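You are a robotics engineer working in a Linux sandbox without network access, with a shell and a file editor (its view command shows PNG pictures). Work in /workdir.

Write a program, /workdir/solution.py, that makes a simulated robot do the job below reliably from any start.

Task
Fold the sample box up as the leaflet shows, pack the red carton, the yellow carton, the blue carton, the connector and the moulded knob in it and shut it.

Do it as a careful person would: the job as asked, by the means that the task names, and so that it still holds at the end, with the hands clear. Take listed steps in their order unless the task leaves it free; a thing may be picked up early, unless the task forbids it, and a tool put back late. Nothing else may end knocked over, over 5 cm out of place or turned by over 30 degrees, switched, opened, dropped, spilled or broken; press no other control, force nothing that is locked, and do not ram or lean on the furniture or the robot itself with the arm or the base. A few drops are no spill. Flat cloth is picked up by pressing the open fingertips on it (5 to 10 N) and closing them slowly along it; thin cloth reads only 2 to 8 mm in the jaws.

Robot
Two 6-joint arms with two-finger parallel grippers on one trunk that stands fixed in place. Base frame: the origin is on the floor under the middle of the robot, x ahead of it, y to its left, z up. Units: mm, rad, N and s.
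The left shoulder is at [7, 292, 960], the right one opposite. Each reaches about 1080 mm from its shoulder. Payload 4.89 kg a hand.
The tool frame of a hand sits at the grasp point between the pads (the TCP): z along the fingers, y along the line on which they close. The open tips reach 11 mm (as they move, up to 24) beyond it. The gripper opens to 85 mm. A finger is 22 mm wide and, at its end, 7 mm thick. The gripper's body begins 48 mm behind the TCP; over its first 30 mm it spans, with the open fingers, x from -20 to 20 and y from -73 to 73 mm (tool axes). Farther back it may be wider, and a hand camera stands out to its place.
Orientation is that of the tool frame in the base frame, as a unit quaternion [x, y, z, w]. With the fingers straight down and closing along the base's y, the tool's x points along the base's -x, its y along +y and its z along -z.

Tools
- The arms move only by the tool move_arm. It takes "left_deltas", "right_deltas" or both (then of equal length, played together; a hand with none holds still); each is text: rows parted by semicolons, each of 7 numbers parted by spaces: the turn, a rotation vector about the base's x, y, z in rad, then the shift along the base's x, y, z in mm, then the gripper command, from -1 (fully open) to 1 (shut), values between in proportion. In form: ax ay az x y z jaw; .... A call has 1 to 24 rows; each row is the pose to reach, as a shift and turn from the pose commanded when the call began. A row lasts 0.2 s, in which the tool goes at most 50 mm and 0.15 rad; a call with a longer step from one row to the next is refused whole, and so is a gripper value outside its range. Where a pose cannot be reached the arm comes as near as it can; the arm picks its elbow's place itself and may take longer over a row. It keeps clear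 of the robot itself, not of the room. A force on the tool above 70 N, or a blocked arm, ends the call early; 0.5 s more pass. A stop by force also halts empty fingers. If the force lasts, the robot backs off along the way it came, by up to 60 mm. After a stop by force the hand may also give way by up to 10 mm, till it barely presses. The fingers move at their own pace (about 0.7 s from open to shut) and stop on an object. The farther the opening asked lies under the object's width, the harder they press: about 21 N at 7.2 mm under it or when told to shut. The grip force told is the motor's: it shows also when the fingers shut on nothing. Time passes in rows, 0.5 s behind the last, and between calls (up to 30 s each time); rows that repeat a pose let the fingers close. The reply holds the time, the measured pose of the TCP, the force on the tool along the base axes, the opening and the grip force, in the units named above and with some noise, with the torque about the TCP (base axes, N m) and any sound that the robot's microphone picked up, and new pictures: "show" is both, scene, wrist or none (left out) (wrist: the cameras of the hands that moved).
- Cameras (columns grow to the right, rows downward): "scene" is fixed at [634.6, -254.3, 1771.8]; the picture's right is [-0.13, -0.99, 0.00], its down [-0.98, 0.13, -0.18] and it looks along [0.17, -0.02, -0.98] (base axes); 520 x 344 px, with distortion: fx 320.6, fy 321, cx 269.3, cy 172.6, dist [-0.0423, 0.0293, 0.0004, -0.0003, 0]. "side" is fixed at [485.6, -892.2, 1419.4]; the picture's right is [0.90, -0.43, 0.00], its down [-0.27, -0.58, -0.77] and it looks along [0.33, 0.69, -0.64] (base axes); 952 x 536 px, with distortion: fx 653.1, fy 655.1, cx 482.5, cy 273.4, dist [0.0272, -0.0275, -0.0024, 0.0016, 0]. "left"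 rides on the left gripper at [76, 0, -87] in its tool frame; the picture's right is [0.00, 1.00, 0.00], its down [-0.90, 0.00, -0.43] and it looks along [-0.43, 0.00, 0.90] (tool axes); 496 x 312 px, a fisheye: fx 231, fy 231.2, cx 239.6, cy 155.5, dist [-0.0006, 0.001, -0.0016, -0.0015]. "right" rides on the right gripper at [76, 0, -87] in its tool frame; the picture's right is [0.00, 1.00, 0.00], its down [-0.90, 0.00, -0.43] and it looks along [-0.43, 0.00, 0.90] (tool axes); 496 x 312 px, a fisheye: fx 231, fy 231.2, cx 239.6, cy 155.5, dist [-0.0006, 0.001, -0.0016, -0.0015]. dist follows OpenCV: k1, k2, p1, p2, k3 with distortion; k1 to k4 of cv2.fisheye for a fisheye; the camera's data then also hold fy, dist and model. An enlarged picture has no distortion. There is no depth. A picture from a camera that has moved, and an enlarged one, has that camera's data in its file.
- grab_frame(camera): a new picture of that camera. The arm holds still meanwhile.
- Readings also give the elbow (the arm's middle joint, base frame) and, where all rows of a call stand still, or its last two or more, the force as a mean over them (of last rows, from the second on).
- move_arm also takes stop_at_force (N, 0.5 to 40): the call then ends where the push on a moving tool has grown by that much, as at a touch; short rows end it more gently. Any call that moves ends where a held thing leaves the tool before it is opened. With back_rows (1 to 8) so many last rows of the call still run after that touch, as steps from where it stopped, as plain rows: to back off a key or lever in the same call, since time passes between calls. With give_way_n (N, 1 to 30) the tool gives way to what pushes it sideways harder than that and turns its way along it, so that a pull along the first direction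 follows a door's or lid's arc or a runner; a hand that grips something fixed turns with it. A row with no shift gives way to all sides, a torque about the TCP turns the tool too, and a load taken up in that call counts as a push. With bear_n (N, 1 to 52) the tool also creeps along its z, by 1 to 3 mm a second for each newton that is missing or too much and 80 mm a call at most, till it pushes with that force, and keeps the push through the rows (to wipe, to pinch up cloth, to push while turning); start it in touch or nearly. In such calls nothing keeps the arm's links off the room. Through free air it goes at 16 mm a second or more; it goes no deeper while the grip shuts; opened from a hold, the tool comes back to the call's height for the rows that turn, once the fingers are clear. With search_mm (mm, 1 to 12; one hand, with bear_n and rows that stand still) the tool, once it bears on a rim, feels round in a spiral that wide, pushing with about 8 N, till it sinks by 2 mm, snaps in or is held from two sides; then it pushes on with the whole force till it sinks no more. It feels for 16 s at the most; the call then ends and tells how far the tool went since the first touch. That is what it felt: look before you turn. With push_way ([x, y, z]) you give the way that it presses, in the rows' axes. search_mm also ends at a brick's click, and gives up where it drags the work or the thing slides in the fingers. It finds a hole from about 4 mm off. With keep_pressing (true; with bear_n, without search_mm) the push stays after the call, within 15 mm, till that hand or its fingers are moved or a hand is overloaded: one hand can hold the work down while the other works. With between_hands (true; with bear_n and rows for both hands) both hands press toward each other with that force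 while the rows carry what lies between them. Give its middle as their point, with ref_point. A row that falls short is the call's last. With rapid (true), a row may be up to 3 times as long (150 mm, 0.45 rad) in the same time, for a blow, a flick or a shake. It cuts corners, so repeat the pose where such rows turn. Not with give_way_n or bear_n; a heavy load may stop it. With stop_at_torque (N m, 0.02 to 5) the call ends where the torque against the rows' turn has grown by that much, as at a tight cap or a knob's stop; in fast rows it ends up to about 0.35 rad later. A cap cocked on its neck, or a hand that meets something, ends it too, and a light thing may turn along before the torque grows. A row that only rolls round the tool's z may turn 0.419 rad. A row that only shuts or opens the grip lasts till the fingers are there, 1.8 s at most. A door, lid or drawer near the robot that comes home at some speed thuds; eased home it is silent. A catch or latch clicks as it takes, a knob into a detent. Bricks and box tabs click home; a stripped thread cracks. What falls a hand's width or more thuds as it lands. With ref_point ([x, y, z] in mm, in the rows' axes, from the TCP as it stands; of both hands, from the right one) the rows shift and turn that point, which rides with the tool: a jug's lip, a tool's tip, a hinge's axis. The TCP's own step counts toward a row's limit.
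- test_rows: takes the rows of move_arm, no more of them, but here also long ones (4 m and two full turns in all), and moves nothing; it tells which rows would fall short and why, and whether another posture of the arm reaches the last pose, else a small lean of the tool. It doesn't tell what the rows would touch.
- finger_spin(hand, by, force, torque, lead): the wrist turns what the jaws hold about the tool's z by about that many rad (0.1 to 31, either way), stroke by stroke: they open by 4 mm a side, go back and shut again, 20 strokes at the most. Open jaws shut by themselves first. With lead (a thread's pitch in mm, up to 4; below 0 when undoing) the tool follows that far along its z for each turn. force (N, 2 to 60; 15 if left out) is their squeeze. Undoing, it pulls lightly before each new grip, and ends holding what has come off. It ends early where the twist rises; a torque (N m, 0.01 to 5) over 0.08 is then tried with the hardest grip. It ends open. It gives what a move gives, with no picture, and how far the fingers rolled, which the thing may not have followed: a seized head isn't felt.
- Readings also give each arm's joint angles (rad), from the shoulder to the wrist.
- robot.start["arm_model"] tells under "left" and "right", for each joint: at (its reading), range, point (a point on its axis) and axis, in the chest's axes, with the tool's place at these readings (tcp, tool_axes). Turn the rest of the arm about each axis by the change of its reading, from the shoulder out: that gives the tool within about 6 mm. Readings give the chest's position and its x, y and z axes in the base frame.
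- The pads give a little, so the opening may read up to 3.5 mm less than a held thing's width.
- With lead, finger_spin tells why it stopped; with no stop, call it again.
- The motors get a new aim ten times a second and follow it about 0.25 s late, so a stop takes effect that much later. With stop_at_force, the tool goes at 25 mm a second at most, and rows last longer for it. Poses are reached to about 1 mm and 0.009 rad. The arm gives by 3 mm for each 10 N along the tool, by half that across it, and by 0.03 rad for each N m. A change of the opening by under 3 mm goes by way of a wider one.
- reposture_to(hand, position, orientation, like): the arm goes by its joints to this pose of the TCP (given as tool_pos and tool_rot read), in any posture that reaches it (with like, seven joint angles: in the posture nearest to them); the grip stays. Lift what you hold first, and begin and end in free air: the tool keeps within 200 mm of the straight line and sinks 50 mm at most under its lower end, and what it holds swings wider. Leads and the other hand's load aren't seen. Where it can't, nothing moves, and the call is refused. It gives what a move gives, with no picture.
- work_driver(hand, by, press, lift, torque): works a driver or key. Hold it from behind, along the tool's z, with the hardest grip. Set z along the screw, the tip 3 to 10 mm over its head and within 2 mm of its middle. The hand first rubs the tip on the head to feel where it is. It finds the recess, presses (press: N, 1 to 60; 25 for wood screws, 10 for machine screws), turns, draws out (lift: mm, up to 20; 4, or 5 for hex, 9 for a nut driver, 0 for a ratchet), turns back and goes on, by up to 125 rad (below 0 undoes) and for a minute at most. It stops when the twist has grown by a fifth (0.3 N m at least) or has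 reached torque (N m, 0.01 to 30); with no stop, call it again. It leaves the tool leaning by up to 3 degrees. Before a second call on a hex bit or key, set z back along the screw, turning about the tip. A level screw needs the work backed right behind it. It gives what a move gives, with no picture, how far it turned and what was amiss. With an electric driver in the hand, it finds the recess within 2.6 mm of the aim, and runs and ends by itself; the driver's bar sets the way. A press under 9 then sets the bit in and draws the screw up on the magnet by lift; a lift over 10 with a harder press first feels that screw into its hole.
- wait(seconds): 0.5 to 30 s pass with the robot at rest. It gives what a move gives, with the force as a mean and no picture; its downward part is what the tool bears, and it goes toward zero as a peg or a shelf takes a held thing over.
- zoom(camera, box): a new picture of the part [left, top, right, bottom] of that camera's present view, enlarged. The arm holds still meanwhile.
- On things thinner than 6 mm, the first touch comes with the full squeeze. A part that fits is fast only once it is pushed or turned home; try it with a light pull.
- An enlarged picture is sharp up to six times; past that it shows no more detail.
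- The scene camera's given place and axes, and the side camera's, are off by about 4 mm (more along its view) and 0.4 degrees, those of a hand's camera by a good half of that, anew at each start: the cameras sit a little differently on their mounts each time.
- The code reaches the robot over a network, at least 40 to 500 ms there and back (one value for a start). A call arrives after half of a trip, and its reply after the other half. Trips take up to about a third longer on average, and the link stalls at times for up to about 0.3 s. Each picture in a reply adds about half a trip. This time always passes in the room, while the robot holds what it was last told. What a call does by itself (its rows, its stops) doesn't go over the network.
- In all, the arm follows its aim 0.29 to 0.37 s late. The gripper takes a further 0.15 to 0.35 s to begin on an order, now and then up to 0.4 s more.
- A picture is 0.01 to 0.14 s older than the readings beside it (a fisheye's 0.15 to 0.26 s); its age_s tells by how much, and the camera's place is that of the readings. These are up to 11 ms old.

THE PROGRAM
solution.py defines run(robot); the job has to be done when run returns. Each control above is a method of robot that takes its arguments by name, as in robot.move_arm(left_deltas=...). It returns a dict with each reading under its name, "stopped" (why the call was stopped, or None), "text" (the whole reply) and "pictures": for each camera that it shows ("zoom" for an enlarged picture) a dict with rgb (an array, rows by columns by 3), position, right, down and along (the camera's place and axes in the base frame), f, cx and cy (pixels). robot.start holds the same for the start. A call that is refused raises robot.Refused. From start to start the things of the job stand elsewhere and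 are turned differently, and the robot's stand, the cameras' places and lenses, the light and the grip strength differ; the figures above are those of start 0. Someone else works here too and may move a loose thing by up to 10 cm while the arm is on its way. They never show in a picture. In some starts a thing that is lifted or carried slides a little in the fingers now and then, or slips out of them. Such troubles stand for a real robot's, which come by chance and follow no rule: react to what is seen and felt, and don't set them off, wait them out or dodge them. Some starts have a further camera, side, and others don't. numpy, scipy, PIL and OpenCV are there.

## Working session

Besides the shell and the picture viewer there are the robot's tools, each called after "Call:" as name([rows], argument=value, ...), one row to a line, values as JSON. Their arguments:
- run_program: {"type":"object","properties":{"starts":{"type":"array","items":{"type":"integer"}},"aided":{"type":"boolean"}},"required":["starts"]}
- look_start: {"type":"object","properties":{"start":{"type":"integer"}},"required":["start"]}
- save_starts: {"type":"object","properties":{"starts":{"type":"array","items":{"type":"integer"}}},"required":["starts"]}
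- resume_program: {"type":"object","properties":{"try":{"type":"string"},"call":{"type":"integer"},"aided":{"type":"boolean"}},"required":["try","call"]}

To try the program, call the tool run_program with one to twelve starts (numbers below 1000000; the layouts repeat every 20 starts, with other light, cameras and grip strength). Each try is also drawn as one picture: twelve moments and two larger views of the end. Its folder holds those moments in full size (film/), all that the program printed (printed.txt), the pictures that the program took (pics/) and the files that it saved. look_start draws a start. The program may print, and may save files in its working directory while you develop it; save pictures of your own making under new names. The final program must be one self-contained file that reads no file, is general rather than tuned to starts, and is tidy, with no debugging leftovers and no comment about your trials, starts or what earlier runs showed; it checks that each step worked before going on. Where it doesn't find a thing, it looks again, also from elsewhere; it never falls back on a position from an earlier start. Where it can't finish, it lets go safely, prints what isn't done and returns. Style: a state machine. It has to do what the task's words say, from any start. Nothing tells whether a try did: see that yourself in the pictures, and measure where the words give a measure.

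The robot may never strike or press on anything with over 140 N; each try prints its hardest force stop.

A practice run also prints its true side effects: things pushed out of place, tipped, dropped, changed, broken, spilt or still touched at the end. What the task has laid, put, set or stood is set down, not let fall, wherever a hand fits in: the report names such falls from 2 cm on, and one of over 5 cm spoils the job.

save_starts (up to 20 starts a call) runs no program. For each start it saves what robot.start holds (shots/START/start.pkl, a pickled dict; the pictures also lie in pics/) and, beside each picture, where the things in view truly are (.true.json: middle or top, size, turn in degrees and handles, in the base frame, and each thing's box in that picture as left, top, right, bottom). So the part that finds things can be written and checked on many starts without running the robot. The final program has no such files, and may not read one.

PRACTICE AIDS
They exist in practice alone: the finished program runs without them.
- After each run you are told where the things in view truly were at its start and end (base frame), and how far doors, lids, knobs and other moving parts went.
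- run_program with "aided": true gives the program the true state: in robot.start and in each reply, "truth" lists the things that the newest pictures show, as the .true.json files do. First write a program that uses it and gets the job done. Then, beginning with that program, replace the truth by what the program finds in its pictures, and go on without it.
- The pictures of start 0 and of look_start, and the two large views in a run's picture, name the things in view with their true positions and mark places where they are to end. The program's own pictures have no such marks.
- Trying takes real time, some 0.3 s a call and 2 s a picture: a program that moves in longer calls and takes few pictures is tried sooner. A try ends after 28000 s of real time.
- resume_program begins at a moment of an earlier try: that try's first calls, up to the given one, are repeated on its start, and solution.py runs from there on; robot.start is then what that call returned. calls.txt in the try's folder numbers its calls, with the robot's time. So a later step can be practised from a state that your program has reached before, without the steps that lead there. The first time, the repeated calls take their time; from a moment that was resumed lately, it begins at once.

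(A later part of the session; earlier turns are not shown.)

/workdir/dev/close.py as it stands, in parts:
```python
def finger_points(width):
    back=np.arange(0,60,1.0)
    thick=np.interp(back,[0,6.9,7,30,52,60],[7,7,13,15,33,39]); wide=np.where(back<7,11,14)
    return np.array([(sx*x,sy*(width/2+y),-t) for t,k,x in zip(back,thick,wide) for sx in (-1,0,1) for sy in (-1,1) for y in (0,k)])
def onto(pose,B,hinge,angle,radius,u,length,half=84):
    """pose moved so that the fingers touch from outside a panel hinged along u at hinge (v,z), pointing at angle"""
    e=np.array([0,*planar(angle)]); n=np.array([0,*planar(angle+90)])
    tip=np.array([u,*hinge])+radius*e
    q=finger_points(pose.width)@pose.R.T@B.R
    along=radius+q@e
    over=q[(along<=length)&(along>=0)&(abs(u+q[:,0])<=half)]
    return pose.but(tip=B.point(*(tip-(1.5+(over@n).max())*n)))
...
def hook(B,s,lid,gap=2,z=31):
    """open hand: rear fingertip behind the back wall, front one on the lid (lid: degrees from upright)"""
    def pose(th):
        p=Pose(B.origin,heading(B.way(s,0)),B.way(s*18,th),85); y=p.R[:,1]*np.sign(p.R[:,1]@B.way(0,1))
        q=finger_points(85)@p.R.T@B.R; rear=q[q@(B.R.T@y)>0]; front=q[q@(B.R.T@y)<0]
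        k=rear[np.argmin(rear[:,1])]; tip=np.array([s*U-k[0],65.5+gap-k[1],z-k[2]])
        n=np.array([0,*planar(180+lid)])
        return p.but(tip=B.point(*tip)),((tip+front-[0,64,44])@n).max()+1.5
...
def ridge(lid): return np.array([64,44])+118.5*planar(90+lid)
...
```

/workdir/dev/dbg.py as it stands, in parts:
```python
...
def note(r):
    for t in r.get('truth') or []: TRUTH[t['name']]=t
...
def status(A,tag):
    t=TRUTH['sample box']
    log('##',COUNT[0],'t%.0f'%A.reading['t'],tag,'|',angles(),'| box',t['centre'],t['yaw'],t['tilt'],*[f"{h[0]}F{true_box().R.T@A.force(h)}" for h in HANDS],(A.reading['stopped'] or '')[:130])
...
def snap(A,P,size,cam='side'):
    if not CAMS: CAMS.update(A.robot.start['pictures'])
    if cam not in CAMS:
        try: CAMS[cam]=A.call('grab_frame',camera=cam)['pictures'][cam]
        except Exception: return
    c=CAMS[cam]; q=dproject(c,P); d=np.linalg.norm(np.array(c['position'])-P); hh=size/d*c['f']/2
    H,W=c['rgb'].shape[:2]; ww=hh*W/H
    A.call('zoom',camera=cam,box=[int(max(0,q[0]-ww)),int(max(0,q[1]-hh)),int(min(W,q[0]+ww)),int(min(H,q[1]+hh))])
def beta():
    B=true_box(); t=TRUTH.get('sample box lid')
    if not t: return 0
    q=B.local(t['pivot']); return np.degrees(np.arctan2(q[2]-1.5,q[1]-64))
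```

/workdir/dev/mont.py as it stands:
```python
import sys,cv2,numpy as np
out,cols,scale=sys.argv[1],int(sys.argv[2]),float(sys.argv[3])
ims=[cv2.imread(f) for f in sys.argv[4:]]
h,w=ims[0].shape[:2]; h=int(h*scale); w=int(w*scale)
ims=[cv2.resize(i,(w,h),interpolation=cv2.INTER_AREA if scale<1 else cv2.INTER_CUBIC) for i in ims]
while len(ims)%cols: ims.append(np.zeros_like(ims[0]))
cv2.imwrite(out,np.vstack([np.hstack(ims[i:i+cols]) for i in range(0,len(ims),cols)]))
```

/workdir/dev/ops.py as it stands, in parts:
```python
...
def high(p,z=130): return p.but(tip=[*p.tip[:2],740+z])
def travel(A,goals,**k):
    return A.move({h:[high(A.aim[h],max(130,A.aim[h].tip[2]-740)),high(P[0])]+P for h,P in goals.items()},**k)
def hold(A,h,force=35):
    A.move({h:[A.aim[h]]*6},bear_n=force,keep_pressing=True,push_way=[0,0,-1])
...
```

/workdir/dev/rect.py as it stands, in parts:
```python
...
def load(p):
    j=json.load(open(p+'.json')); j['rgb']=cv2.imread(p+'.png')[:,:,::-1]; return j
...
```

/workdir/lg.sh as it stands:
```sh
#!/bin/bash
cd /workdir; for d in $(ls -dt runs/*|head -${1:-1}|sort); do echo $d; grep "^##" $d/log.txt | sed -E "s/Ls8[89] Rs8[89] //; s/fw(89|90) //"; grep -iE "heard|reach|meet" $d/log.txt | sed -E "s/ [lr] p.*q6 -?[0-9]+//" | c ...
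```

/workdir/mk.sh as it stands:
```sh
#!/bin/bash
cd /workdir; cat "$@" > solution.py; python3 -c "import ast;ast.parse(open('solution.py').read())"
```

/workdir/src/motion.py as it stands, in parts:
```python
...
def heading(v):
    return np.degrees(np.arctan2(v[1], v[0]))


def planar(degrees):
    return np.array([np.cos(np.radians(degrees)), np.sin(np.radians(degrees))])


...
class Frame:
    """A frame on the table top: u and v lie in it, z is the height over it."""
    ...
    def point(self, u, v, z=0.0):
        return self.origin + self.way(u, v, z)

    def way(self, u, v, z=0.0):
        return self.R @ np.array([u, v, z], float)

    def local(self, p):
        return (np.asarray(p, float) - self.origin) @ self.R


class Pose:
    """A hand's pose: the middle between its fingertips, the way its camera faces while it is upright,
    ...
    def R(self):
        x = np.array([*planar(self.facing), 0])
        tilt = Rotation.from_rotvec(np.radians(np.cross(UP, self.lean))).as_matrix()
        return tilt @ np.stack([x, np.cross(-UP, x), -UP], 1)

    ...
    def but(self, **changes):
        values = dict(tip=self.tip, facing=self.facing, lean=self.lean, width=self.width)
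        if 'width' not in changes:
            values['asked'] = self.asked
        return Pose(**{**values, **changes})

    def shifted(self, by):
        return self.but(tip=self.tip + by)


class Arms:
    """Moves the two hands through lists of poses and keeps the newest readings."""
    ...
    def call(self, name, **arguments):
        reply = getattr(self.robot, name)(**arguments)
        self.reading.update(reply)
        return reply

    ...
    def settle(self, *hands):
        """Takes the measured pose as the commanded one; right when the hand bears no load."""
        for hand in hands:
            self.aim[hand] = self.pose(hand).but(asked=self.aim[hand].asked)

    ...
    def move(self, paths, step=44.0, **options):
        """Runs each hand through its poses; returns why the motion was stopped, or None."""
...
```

Call:
resume_program(try="029_start8", call=85, aided=true)

```text
start 8: the program ran to its end; ended at 294 s after 28 calls; force stops 0; side effects: none; picture: runs/030_start8/film.png
truly, at the start (base frame, mm): sample box middle [744.0, -184.0, 741.0], turned -94.0 degrees; red carton middle [942.0, -517.0, 748.0], turned -93.0 degrees; sample box inside top [745.0, -184.0, 743.0], turned -94.0 degrees; yellow carton middle [650.0, -349.0, 748.0], turned -66.0 degrees; blue carton middle [853.0, -366.0, 748.0], turned -17.0 degrees; connector middle [943.0, -33.0, 748.0], turned 4.0 degrees; moulded knob middle [761.0, 34.0, 748.0], turned 83.0 degrees; sample box left front ear middle [665.0, -71.0, 741.0], turned to -0.0 degrees (shut 90.0, open 0.0); sample box right front ear middle [650.0, -285.0, 741.0], turned to -0.0 degrees (shut 90.0, open 0.0); sample box left side middle [752.0, -77.0, 741.0], turned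 to 0.0 degrees (shut 90.0, open 0.0); sample box inner wall middle [612.0, -175.0, 741.0], turned to 0.0 degrees (shut 90.0, open 0.0); sample box wall top middle [635.0, -176.0, 741.0], turned to -0.0 degrees (shut 90.0, open 0.0); sample box right side middle [736.0, -291.0, 741.0], turned to 0.0 degrees (shut 90.0, open 0.0); sample box front wall middle [659.0, -178.0, 741.0], turned to -0.0 degrees (shut 90.0, open 0.0); sample box right back ear middle [820.0, -297.0, 741.0], turned to 0.0 degrees (shut 90.0, open 0.0); sample box left back ear middle [835.0, -84.0, 741.0], turned to 0.0 degrees (shut 90.0, open 0.0)
truly, at the end (base frame, mm): sample box middle [844.0, -215.0, 741.0], turned 64.0 degrees; red carton middle [942.0, -517.0, 748.0], turned -93.0 degrees; sample box inside top [843.0, -214.0, 743.0], turned 64.0 degrees; yellow carton middle [650.0, -349.0, 748.0], turned -66.0 degrees; blue carton middle [853.0, -366.0, 748.0], turned -17.0 degrees; connector middle [943.0, -33.0, 748.0], turned 4.0 degrees; moulded knob middle [761.0, 34.0, 748.0], turned 83.0 degrees; sample box left lid wing middle [708.0, -244.0, 832.0], turned to 79.0 degrees (shut 90.0, open 0.0); sample box lid flap middle [712.0, -151.0, 889.0], turned to 46.5 degrees (shut 90.0, open 0.0); sample box lid middle [735.0, -162.0, 823.0], turned to 12.8 degrees (shut 90.0, open 0.0); sample box left back ear middle [760.0, -245.0, 763.0], turned to 84.7 degrees (shut 90.0, open 0.0); sample box left side middle [806.0, -293.0, 762.0], turned to 88.3 degrees (shut 90.0, open 0.0); sample box wall top middle [899.0, -241.0, 783.0], turned to 78.3 degrees (shut 90.0, open 0.0); sample box back wall middle [774.0, -181.0, 757.0], turned to 47.1 degrees (shut 90.0, open 0.0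); sample box inner wall middle [896.0, -240.0, 764.0], turned to 100.5 degrees (shut 90.0, open 0.0); sample box front wall middle [902.0, -243.0, 762.0], turned to 89.4 degrees (shut 90.0, open 0.0)
truly, parts that move: sample box left front ear turns from 90 (shut) to 0 (open) degrees: -0 at the start, -0 to -0 on the way, -0 at the end; sample box right front ear turns from 90 (shut) to 0 (open) degrees: -0 at the start, -0 to 89.7 on the way, 89.5 at the end; sample box left side turns from 90 (shut) to 0 (open) degrees: 0 at the start, 0 to 88.7 on the way, 88.3 at the end; sample box inner wall turns from 90 (shut) to 0 (open) degrees: 0 at the start, 0 to 100.6 on the way, 100.5 at the end; sample box wall top turns from 90 (shut) to 0 (open) degrees: -0 at the start, -0 to 80.6 on the way, 78.3 at the end; sample box right side turns from 90 (shut) to 0 (open) degrees: 0 at the start, 0 to 88.7 on the way, 88.3 at the end; sample box front wall turns from 90 (shut) to 0 (open) degrees: -0 at the start, -0 to 89.7 on the way, 89.4 at the end; sample box right back ear turns from 90 (shut) to 0 (open) degrees: 0 at the start, 0 to 90.3 on the way, 85.1 at the end
```

```bash
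cd /workdir && ./lg.sh; python3 dev/mont.py pics/m.png 2 0.6 $(ls -dt runs/*|head -1)/pics/*zoom.png
```

```text
runs/030_start8
## 4 t241 shifted b38 | RF90 LB83 RB83 wt78 iw101 bw38 Lw79 Rw72 | box [696.0, -171.0, 741.0] 89.0 0 lF[-1.  -0.   0.7] rF[-0.7  0.3 -0.1] 
## 7 t250 holding b38 | RF90 LB83 RB83 wt78 iw101 bw38 Lw79 Rw72 | box [696.0, -171.0, 749.0] 89.0 7 lF[0.4 0.5 1.4] rF[ 0.6 -2.  32.6] 
## 8 t255 back up b94 | RF90 LB83 RB89 wt78 iw100 bw85 lid4 Lw79 Rw72 | box [696.0, -171.0, 752.0] 89.0 10 lF[1.2 1.2 1.6] rF[ 0.9 -4.6 34.1] 
## 9 t256 lid42 b98 | RF90 LB83 RB90 wt78 iw100 bw91 lid29 Lw79 Rw72 | box [695.0, -172.0, 751.0] 89.0 9 lF[1.6 5.5 5.8] rF[ 0.2 -3.6 33.9] 
## 12 t258 holder off b83 | RF90 LB83 RB88 wt78 iw100 bw76 lid16 Lw79 Rw72 | box [743.0, -173.0, 748.0] 89.0 5 lF[0.3 0.7 0.6] rF[-0.7  0.8  1.8] 
## 13 t260 lid56 b90 | RF90 LB83 RB89 wt78 iw100 bw89 lid16 Lw79 Rw72 | box [746.0, -173.0, 743.0] 89.0 2 lF[0.7 0.8 0.6] rF[-0.2  0.3  2.2] 
## 14 t261 lid68 b90 | RF90 LB83 RB90 wt78 iw100 bw91 lid32 Lw79 Rw72 | box [748.0, -174.0, 741.0] 90.0 0 lF[0.6 2.1 3.8] rF[ 0.2 -0.7  2.5] 
## 17 t265 tuck 60 b48 | RF90 LB85 RB85 wt78 iw100 bw48 lid13 tk46 Lw79 Rw72 | box [829.0, -207.0, 741.0] 68.0 0 lF[ 0.1 -0.4  0.5] rF[0.2 0.5 0.1] 
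## 18 t266 tuck 90 b48 | RF90 LB85 RB85 wt78 iw100 bw48 lid13 tk46 Lw79 Rw72 | box [829.0, -207.0, 741.0] 68.0 0 lF[ 0.3  0.  -0.7] rF[-0.2  0.6 -0.2] 
## 19 t267 tuck 108 b48 | RF90 LB85 RB85 wt78 iw100 bw48 lid13 tk46 Lw79 Rw72 | box [829.0, -207.0, 741.0] 68.0 0 lF[-0.2  1.1 -0.2] rF[-0.2 -0.7  0.2] 
## 21 t269 entered b42 | RF90 LB84 RB84 wt78 iw100 bw42 lid26 tk46 Lw79 Rw72 | box [829.0, -207.0, 742.0] 69.0 0 lF[-0.4  2.2  0.9] rF[-0.7 -2.3  3.6] 
## 22 t270 Y off b48 | RF90 LB85 RB85 wt78 iw100 bw48 lid14 tk46 Lw79 Rw72 | box [833.0, -209.0, 741.0] 68.0 0 lF[-0.8 -0.1  0.2] rF[ 0.7 -0.1  0.1] 
## 24 t273 down b50 | RF90 LB85 RB85 wt78 iw100 bw50 lid13 tk46 Lw79 Rw72 | box [844.0, -215.0, 741.0] 64.0 0 lF[ 0.2 -0.1  0.2] rF[-0.3  0.4 -0.7] 
## 25 t277 held b50 | RF90 LB85 RB85 wt78 iw100 bw50 lid13 tk46 Lw79 Rw72 | box [844.0, -215.0, 741.0] 64.0 0 lF[-0.4  0.2 -0.8] rF[ 0.4 -0.   0.4] 
## 26 t278 lifted b47 | RF90 LB85 RB85 wt78 iw100 bw47 lid13 tk46 Lw79 Rw72 | box [844.0, -215.0, 741.0] 64.0 0 lF[-0.2  0.1 -0.3] rF[ 0.9 -0.5 -0.2] 
## 27 t294 free b47 | RF90 LB85 RB85 wt78 iw100 bw47 lid13 tk46 Lw79 Rw72 | box [844.0, -215.0, 741.0] 64.0 0 lF[0.5 0.4 0.5] rF[ 0.4 -0.7  0.6] 
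26 move t 278.4  right hand out of reach, approached as far as the arm can: row 5 (row 5: joint 6 at its end (1 is at the shoulder); short by 39.0 mm and 0.017 rad)
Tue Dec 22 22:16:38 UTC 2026
```

View /workdir/pics/m.png

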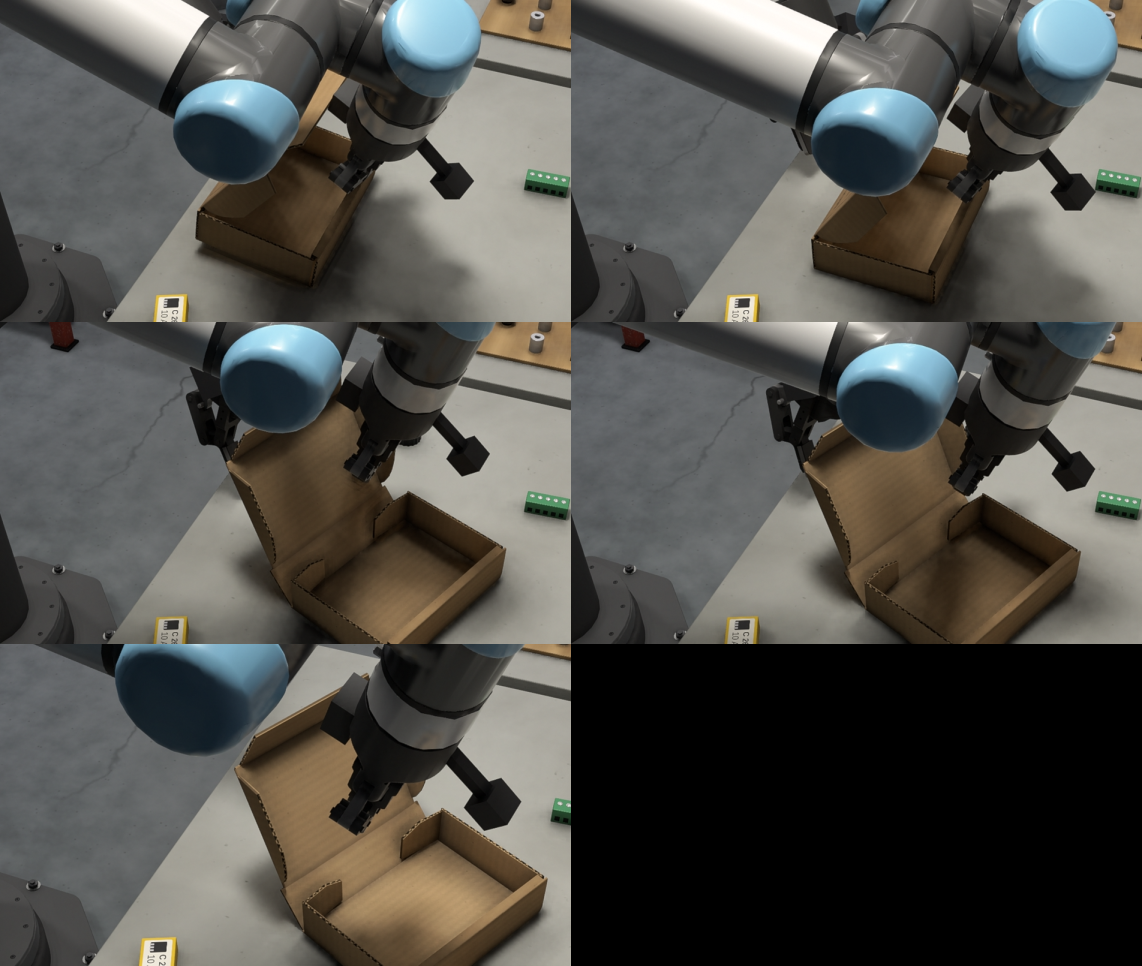

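```bash
cd /workdir
cat > dev/close2.py <<'E'

def chain(beta,lam,tau):
    hinge=np.array([64,1.5])+42.5*planar(beta); top=hinge+118.5*planar(beta+lam)
    return hinge,top,top+33*planar(beta+lam+tau)
def outline(pose,B):
    pts=[(x,y,0) for x in np.linspace(-11,11,23) for y in (-7,7)]+[(s*(11 if t<7 else 14),y*np.interp(t,[0,6.9,7,30],[7,7,13,15]),-t) for t in range(1,30) for s in(-1,1) for y in(-1,1)]
    return (np.array(pts)@pose.R.T@B.R)[:,1:]
def gap(points,corners):
    best=1e9
    for a,b in zip(corners,corners[1:]):
        k=np.clip((points-a)@(b-a)/((b-a)@(b-a)),0,1)
        best=min(best,np.linalg.norm(points-a-k[:,None]*(b-a),axis=1).min())
    return best
def leader(B,s,beta,lam,tau,along,way,back,u=0):
    """shut finger resting on lid and tuck; its middle is aimed at 'along' from the ridge (negative: on the lid), coming from 'way' (deg from lid normal)"""
    p=Pose(B.origin,heading(B.way(0,-1)),B.way(22*s,back)); c=chain(beta,lam,tau); q=outline(p,B)
    aim=c[1]+along*planar(beta+lam+(tau if along>0 else 0)); n=planar(beta+lam-90+way); tip=aim+45*n
    while gap(tip+q,c)>1.6: tip=tip-n*max(0.1,gap(tip+q,c)-1.6)
    return p.but(tip=B.point(u,*tip))
def shut_box(A,B,h,o,s,tau=50):
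    global U; U=0
    F=lambda z:Pose(B.point(-10*s,-15,z),heading(B.way(-0.25*s,-1)),B.way(-20*s,-25))
    path=[leader(B,s,b,l,tau,-28,0,k) for b,l,k in ((28,2,58),(40,4,58),(55,5,56),(72,7,54),(90,9,52),(90,20,50))]
    over=[leader(B,s,90,l,tau,a,w,k) for l,a,w,k in ((22,-14,0,48),(24,-6,10,42),(26,0,25,32),(28,4,40,20),(30,7,50,12))]
    pre=path[0].shifted(B.way(150*s,0))
    if travel(A,{o:[F(60).shifted(B.way(-15*s,-10)),F(12)],h:[pre]}): return
    hold(A,o,35); A.settle(h); status(A,'holding b%.0f'%beta())
    if A.move({h:path},step=25): return
    status(A,'lid20 b%.0f'%beta())
    if A.move({h:over},step=8): return
    status(A,'on tuck b%.0f'%beta())
    snap(A,B.point(0,0,70),330)
    axis=-F(0).R[:,2]
    A.move({o:[F(3).shifted(axis*25),F(3).shifted(axis*85),Pose(B.point(-170*s,-20,90),heading(B.way(-s,0)),B.way(-25*s,0))]}); A.settle(o); status(A,'holder off b%.0f'%beta())
    wait=hook(B,-s,56,1).shifted(B.way(0,45,25))
    A.move({h:[leader(B,s,90,l,tau,7,50,90-l-tau+2) for l in (36,43,50,56)],o:[wait.shifted(B.way(-170*s,0))]},step=30); status(A,'lid56 b%.0f'%beta())
    if A.move({o:[wait,hook(B,-s,54,10)]}): return
    if A.move({o:[hook(B,-s,56,4),hook(B,-s,61,2)]},step=6,stop_at_force=20): return
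    status(A,'hooked b%.0f'%beta())
    def T(lid,tau,d):
        p=Pose(B.origin,heading(B.way(0,-1)),B.way(15*s,-20)); q=finger_points(0)@p.R.T@B.R; q=q[:12*12]; n=np.array([0,*planar(180+lid+tau)]); k=q[np.argmax(q@np.array([0,*planar(-30)]))]
        c=ridge(lid)+d*planar(90+lid+tau)-1.5*n[1:]
        return p.but(tip=B.point(-k[0],c[0]-k[1],c[1]-k[2]))
    r=A.move({o:[hook(B,-s,68,1)],h:[T(62,35,25)]},step=6); status(A,'lid68 b%.0f'%beta())
    snap(A,B.point(0,0,70),330)
    if r: return
    for rng in ((35,45,60),(75,90),(100,108)):
        A.move({h:[T(68,t,np.interp(t,[30,108],[25,22])) for t in rng]},step=8); status(A,'tuck %d b%.0f'%(rng[-1],beta()))
    snap(A,B.point(0,0,70),330)
    r=A.move({o:[hook(B,-s,72,1),hook(B,-s,77,1)],h:[T(72,106,20),T(77,104,16)]},step=5); status(A,'entered b%.0f'%beta())
    if r: return
    A.move({h:[A.aim[h].shifted(B.way(0,-30,4))]}); status(A,'Y off b%.0f'%beta())
    snap(A,B.point(0,0,70),330)
    A.move({o:[hook(B,-s,a,1) for a in(84,90,95)]},step=5,stop_at_force=15); status(A,'down b%.0f'%beta())
    A.call('wait',seconds=3); status(A,'held b%.0f'%beta())
    A.move({o:[A.aim[o].shifted(B.way(0,10,20)),high(A.aim[o].shifted(B.way(0,60)),190)],h:[high(A.aim[h].shifted(B.way(160*s,0)),150)]}); status(A,'lifted b%.0f'%beta())
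    A.call('wait',seconds=15); status(A,'free b%.0f'%beta())
    snap(A,B.point(0,0,50),300)
E
cat > dev/e18.py <<'E'
def run(robot):
    A=Arms(robot); note(robot.start); B=Frame([696,-171,740],89)
    shut_box(A,B,'left','right',1)
E
./mk.sh src/motion.py dev/dbg.py dev/ops.py dev/close.py dev/close2.py dev/e18.py; cd /tmp && cat > t.py <<'E'
exec(open('/workdir/solution.py').read())
B=Frame([696,-172,740],90); s=1; tau=50
path=[leader(B,s,b,l,tau,-28,0,k) for b,l,k in ((28,2,58),(40,4,58),(55,5,56),(72,7,54),(90,9,52),(90,20,50))]
over=[leader(B,s,90,l,tau,a,w,k) for l,a,w,k in ((22,-14,0,48),(24,-6,10,42),(26,0,25,32),(28,4,40,20),(30,7,50,12))]
for p in path+over+[leader(B,s,90,l,tau,7,50,90-l-tau+2) for l in (36,43,50,56)]:
    print(B.local(p.tip), B.R.T@p.lean, p.tcp-242*p.R[:,2])
E
python3 t.py
```

```text
[ -0.  188.8  51.3] [22. 58.  0.] [287.6 -88.7 916.1]
[ -0.  171.9  81.1] [22. 58.  0.] [304.5 -88.7 945.8]
[ -0.  143.5 109. ] [22. 56.  0.] [337.7 -87.6 981.3]
[  0.  104.6 128.8] [22. 54.  0.] [ 381.8  -86.6 1008.5]
[ -0.   58.2 134.7] [22. 52.  0.] [ 433.6  -85.6 1021.7]
[ -0.   39.8 131.5] [22. 50.  0.] [ 457.7  -84.6 1025.5]
[ -0.   31.6 143.6] [22. 48.  0.] [ 471.8  -83.7 1044.4]
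[ -0.   23.8 150.5] [22. 42.  0.] [ 498.7  -81.1 1070.5]
[ -0.   14.6 153.6] [22. 32.  0.] [ 544.   -77.5 1100.8]
[ -0.    6.2 153.8] [22. 20.  0.] [ 601.1  -74.4 1124.7]
[  0.   -1.4 152.1] [22. 12.  0.] [ 643.4  -73.1 1133.1]
[  0.  -12.3 144.7] [22.  6.  0.] [ 681.2  -72.5 1129.9]
[  0.  -24.  134.7] [22. -1.  0.] [ 724.6  -72.4 1121.3]
[  0.  -34.4 123.3] [22. -8.  0.] [ 766.6  -72.7 1107.4]
[  0.  -42.2 112.6] [ 22. -14.   0.] [ 801.   -73.4 1091.5]
```

```bash
cd /workdir && python3 - <<'E'
s=open('dev/close2.py').read()
s=s.replace("""    path=[leader(B,s,b,l,tau,-28,0,k) for b,l,k in ((28,2,58),(40,4,58),(55,5,56),(72,7,54),(90,9,52),(90,20,50))]
""","""    path=first_path(B,s)
""")
s=s.replace("def shut_box","""def first_path(B,s):
    def P(b,l,u,side,back,turned):
        p=Pose(B.origin,heading(B.way(0,-1))-s*turned,B.way(side*s,back))
        return onto(p,B,chain(b,l,0)[0],b+l,88,u*s,120)
    return [P(*x) for x in ((25,2,60,50,38,50),(40,4,60,50,38,50),(55,5,55,46,40,45),(72,7,40,36,44,30),(90,9,20,26,48,10),(90,20,0,22,50,0))]
def shut_box""")
s=s.replace("pre=path[0].shifted(B.way(150*s,0))","pre=path[0].shifted(B.way(90*s,0))")
open('dev/close2.py','w').write(s)
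E
./mk.sh src/motion.py dev/dbg.py dev/ops.py dev/close.py dev/close2.py dev/e18.py; cd /tmp && cat > t.py <<'E'
exec(open('/workdir/solution.py').read())
B=Frame([696,-172,740],90); s=1; tau=50
for p in first_path(B,1):
    print(B.local(p.tip), B.R.T@p.lean, B.R.T@p.R[:,1]*10, p.tcp-242*p.R[:,2])
E
python3 t.py
```

```text
[ 60.  191.7  38.3] [50. 38.  0.] [-6.2  7.8  0.4] [361.2  76.4 899.9]
[ 60.  173.6  75.7] [50. 38.  0.] [-6.2  7.8  0.4] [379.2  76.4 937.3]
[ 55.  148.1 103.5] [46. 40.  0.] [-6.8  7.3  0.6] [395.3  58.5 972.6]
[ 40.  107.6 125.7] [36. 44.  0.] [-8.2  5.6  1.4] [ 416.1    9.  1011.1]
[ 20.   59.5 132.4] [26. 48.  0.] [-9.2  2.9  2.6] [ 445.9  -48.7 1026.5]
[ -0.   40.7 129.2] [22. 50.  0.] [-9.3  1.6  3.3] [ 456.8  -84.6 1023.1]
```

Call:
resume_program(try="030_start8", call=89, aided=true)

```text
start 8: the program ran to its end; ended at 264 s after 5 calls; force stops 0; side effects: sb box is still touched; sb box lid is still touched; picture: runs/031_start8/film.png
truly, at the start (base frame, mm): sample box middle [744.0, -184.0, 741.0], turned -94.0 degrees; red carton middle [942.0, -517.0, 748.0], turned -93.0 degrees; sample box inside top [745.0, -184.0, 743.0], turned -94.0 degrees; yellow carton middle [650.0, -349.0, 748.0], turned -66.0 degrees; blue carton middle [853.0, -366.0, 748.0], turned -17.0 degrees; connector middle [943.0, -33.0, 748.0], turned 4.0 degrees; moulded knob middle [761.0, 34.0, 748.0], turned 83.0 degrees; sample box left front ear middle [665.0, -71.0, 741.0], turned to -0.0 degrees (shut 90.0, open 0.0); sample box right front ear middle [650.0, -285.0, 741.0], turned to -0.0 degrees (shut 90.0, open 0.0); sample box left side middle [752.0, -77.0, 741.0], turned to 0.0 degrees (shut 90.0,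 open 0.0); sample box inner wall middle [612.0, -175.0, 741.0], turned to 0.0 degrees (shut 90.0, open 0.0); sample box wall top middle [635.0, -176.0, 741.0], turned to -0.0 degrees (shut 90.0, open 0.0); sample box right side middle [736.0, -291.0, 741.0], turned to 0.0 degrees (shut 90.0, open 0.0); sample box front wall middle [659.0, -178.0, 741.0], turned to -0.0 degrees (shut 90.0, open 0.0); sample box right back ear middle [820.0, -297.0, 741.0], turned to 0.0 degrees (shut 90.0, open 0.0); sample box left back ear middle [835.0, -84.0, 741.0], turned to 0.0 degrees (shut 90.0, open 0.0)
truly, at the end (base frame, mm): sample box middle [697.0, -171.0, 741.0], turned 89.0 degrees; red carton middle [942.0, -517.0, 748.0], turned -93.0 degrees; sample box inside top [695.0, -171.0, 743.0], turned 89.0 degrees; yellow carton middle [650.0, -349.0, 748.0], turned -66.0 degrees; blue carton middle [853.0, -366.0, 748.0], turned -17.0 degrees; connector middle [943.0, -33.0, 748.0], turned 4.0 degrees; moulded knob middle [761.0, 34.0, 748.0], turned 83.0 degrees; sample box inner wall middle [754.0, -171.0, 764.0], turned to 100.6 degrees (shut 90.0, open 0.0); sample box wall top middle [758.0, -172.0, 783.0], turned to 78.2 degrees (shut 90.0, open 0.0); sample box front wall middle [761.0, -172.0, 762.0], turned to 89.4 degrees (shut 90.0, open 0.0); sample box right lid wing middle [588.0, -82.0, 834.0], turned to 72.3 degrees (shut 90.0, open 0.0); sample box left side middle [695.0, -258.0, 762.0], turned to 88.2 degrees (shut 90.0, open 0.0); sample box lid flap middle [546.0, -168.0, 888.0], turned to 46.6 degrees (shut 90.0, open 0.0); sample box lid middle [576.0, -169.0, 824.0], turned to 1.3 degrees (shut 90.0, open 0.0); sample box left back ear middle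 [633.0, -233.0, 762.0], turned to 85.7 degrees (shut 90.0, open 0.0); sample box back wall middle [621.0, -169.0, 758.0], turned to 54.7 degrees (shut 90.0, open 0.0)
truly, parts that move: sample box left front ear turns from 90 (shut) to 0 (open) degrees: -0 at the start, -0 to 89.8 on the way, 89.7 at the end; sample box right front ear turns from 90 (shut) to 0 (open) degrees: -0 at the start, -0 to -0 on the way, -0 at the end; sample box left side turns from 90 (shut) to 0 (open) degrees: 0 at the start, 0 to 88.2 on the way, 88.2 at the end; sample box inner wall turns from 90 (shut) to 0 (open) degrees: 0 at the start, 0 to 100.6 on the way, 100.6 at the end; sample box wall top turns from 90 (shut) to 0 (open) degrees: -0 at the start, -0 to 78.3 on the way, 78.2 at the end; sample box right side turns from 90 (shut) to 0 (open) degrees: 0 at the start, 0 to 88.3 on the way, 88.3 at the end; sample box front wall turns from 90 (shut) to 0 (open) degrees: -0 at the start, -0 to 89.4 on the way, 89.4 at the end; sample box right back ear turns from 90 (shut) to 0 (open) degrees: 0 at the start, 0 to 83.8 on the way, 83.1 at the end
```

```bash
cd /workdir && ./lg.sh; python3 dev/mont.py pics/m.png 2 0.6 $(ls -dt runs/*|head -1)/pics/*zoom.png
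```

```text
runs/031_start8
## 2 t250 holding b38 | LF90 LB83 wt78 iw101 bw38 Lw79 Rw72 | box [696.0, -171.0, 741.0] 89.0 0 lF[ 0.4 -0.3 -0.4] rF[-0.5  8.7 34. ] 
5 move t 264.2  left hand out of reach, approached as far as the arm can: row 6 (row 6: joint 6 at its end (1 is at the shoulder); short by 2.0 mm and 0.175 rad)
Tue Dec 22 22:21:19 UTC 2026[ WARN:0@0.012] global loadsave.cpp:275 findDecoder imread_('runs/031_start8/pics/*zoom.png'): can't open/read file: check file path/integrity
Traceback (most recent call last):
  File "/workdir/dev/mont.py", line 4, in <module>
    h,w=ims[0].shape[:2]; h=int(h*scale); w=int(w*scale)
        ^^^^^^^^^^^^
AttributeError: 'NoneType' object has no attribute 'shape'
```

View /workdir/pics/m.png

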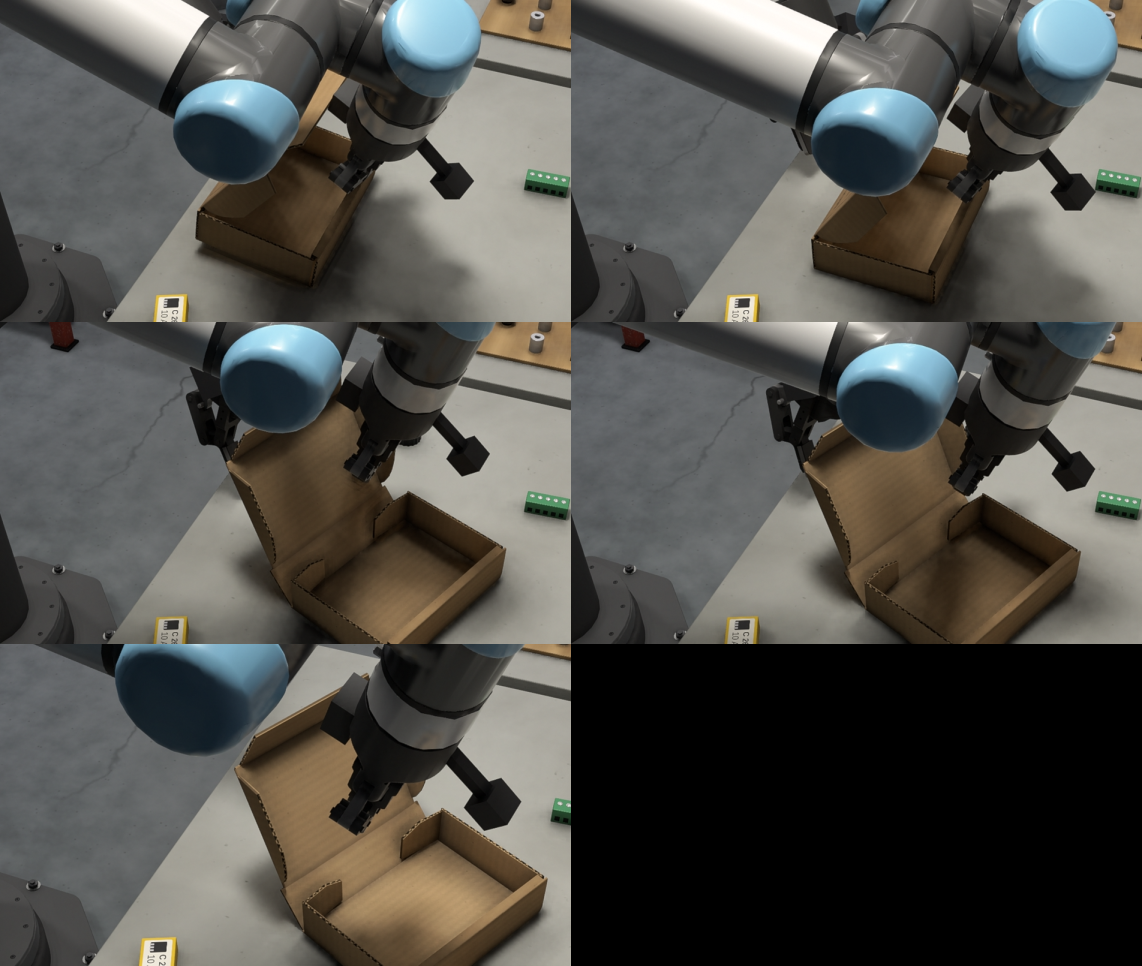

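```bash
cd /workdir && python3 -c "
import pickle,numpy as np
s=pickle.load(open('shots/8/start.pkl','rb'))
for h in ('left','right'):
    print(h); 
    for k,v in s['arm_model'][h].items(): print(' ',k,np.round(np.array(v),3).tolist())
    print(s[h+'_joint angles'],s[h+'_tool_pos'])
print(s.keys())
"; cut -c1-260 runs/031_start8/log.txt
```

```text
left
  at [0.415, 0.283, 0.0, 1.487, 1.77, 1.571, 0.415]
  range [[-2.967, 2.967], [-1.658, 1.955], [0.0, 0.0], [0.035, 2.862], [-1.152, 4.765], [-2.967, 2.967], [-3.054, 3.054]]
  point [[60.0, 420.0, 0.0], [4.4, 293.7, 0.0], [4.4, 293.7, 0.0], [165.9, 365.7, 408.1], [517.5, 210.8, 330.3], [466.3, 94.6, 330.3], [557.8, 54.3, 230.3]]
  axis [[0.0, 0.0, -1.0], [0.403, 0.915, 0.0], [0.0, 0.0, 0.0], [0.403, 0.915, 0.0], [-0.403, -0.915, 0.0], [0.915, -0.403, -0.0], [0.0, 0.0, 1.0]]
1 move t 247.8 l p[505.5 -16.6 777.7] F[-0.2 -0.1  0. ] w0.2 q6 165 r p[ 713.1 -181.5  752.8] F[ 0.  -0.2  0. ] w0.2 q6 -168 
2 move t 249.9 r p[ 713.5 -181.5  747.5] F[-8.7 -0.3 34. ] w0.2 q6 -169 
## 2 t250 holding b38 | Ls88 Rs88 LF90 LB83 fw89 wt78 iw101 bw38 Lw79 Rw72 | box [696.0, -171.0, 741.0] 89.0 0 lF[ 0.4 -0.3 -0.4] rF[-0.5  8.7 34. ] 
3 move t 255.6 l p[ 532.7 -110.5  826.2] F[ 0.1  0.1 -0.2] w0.2 q6 38 
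4 move t 261.2 l p[ 544.4 -113.3  841.3] F[ 0.1 -0.3 -1. ] w0.2 q6 -141 
5 move t 264.2 l p[ 548.  -115.1  842.8] F[ 0.3 -0.3  0.3] w0.2 q6 -175  left hand out of reach, approached as far as the arm can: row 6 (row 6: joint 6 at its end (1 is at the shoulder); short by 2.0 mm and 0.175 rad)Traceback (most recent call last):
    return bound(*args, **kwds)
numpy._core._exceptions._UFuncOutputCastingError: Cannot cast ufunc 'multiply' output from dtype('float64') to dtype('bool') with casting rule 'same_kind'

During handling of the above exception, another exception occurred:

Traceback (most recent call last):
  File "<string>", line 6, in <module>
    for k,v in s['arm_model'][h].items(): print(' ',k,np.round(np.array(v),3).tolist())
                                                      ~~~~~~~~^^^^^^^^^^^^^^^
numpy._core._exceptions._UFuncOutputCastingError: Cannot cast ufunc 'multiply' output from dtype('float64') to dtype('bool') with casting rule 'same_kind'
```

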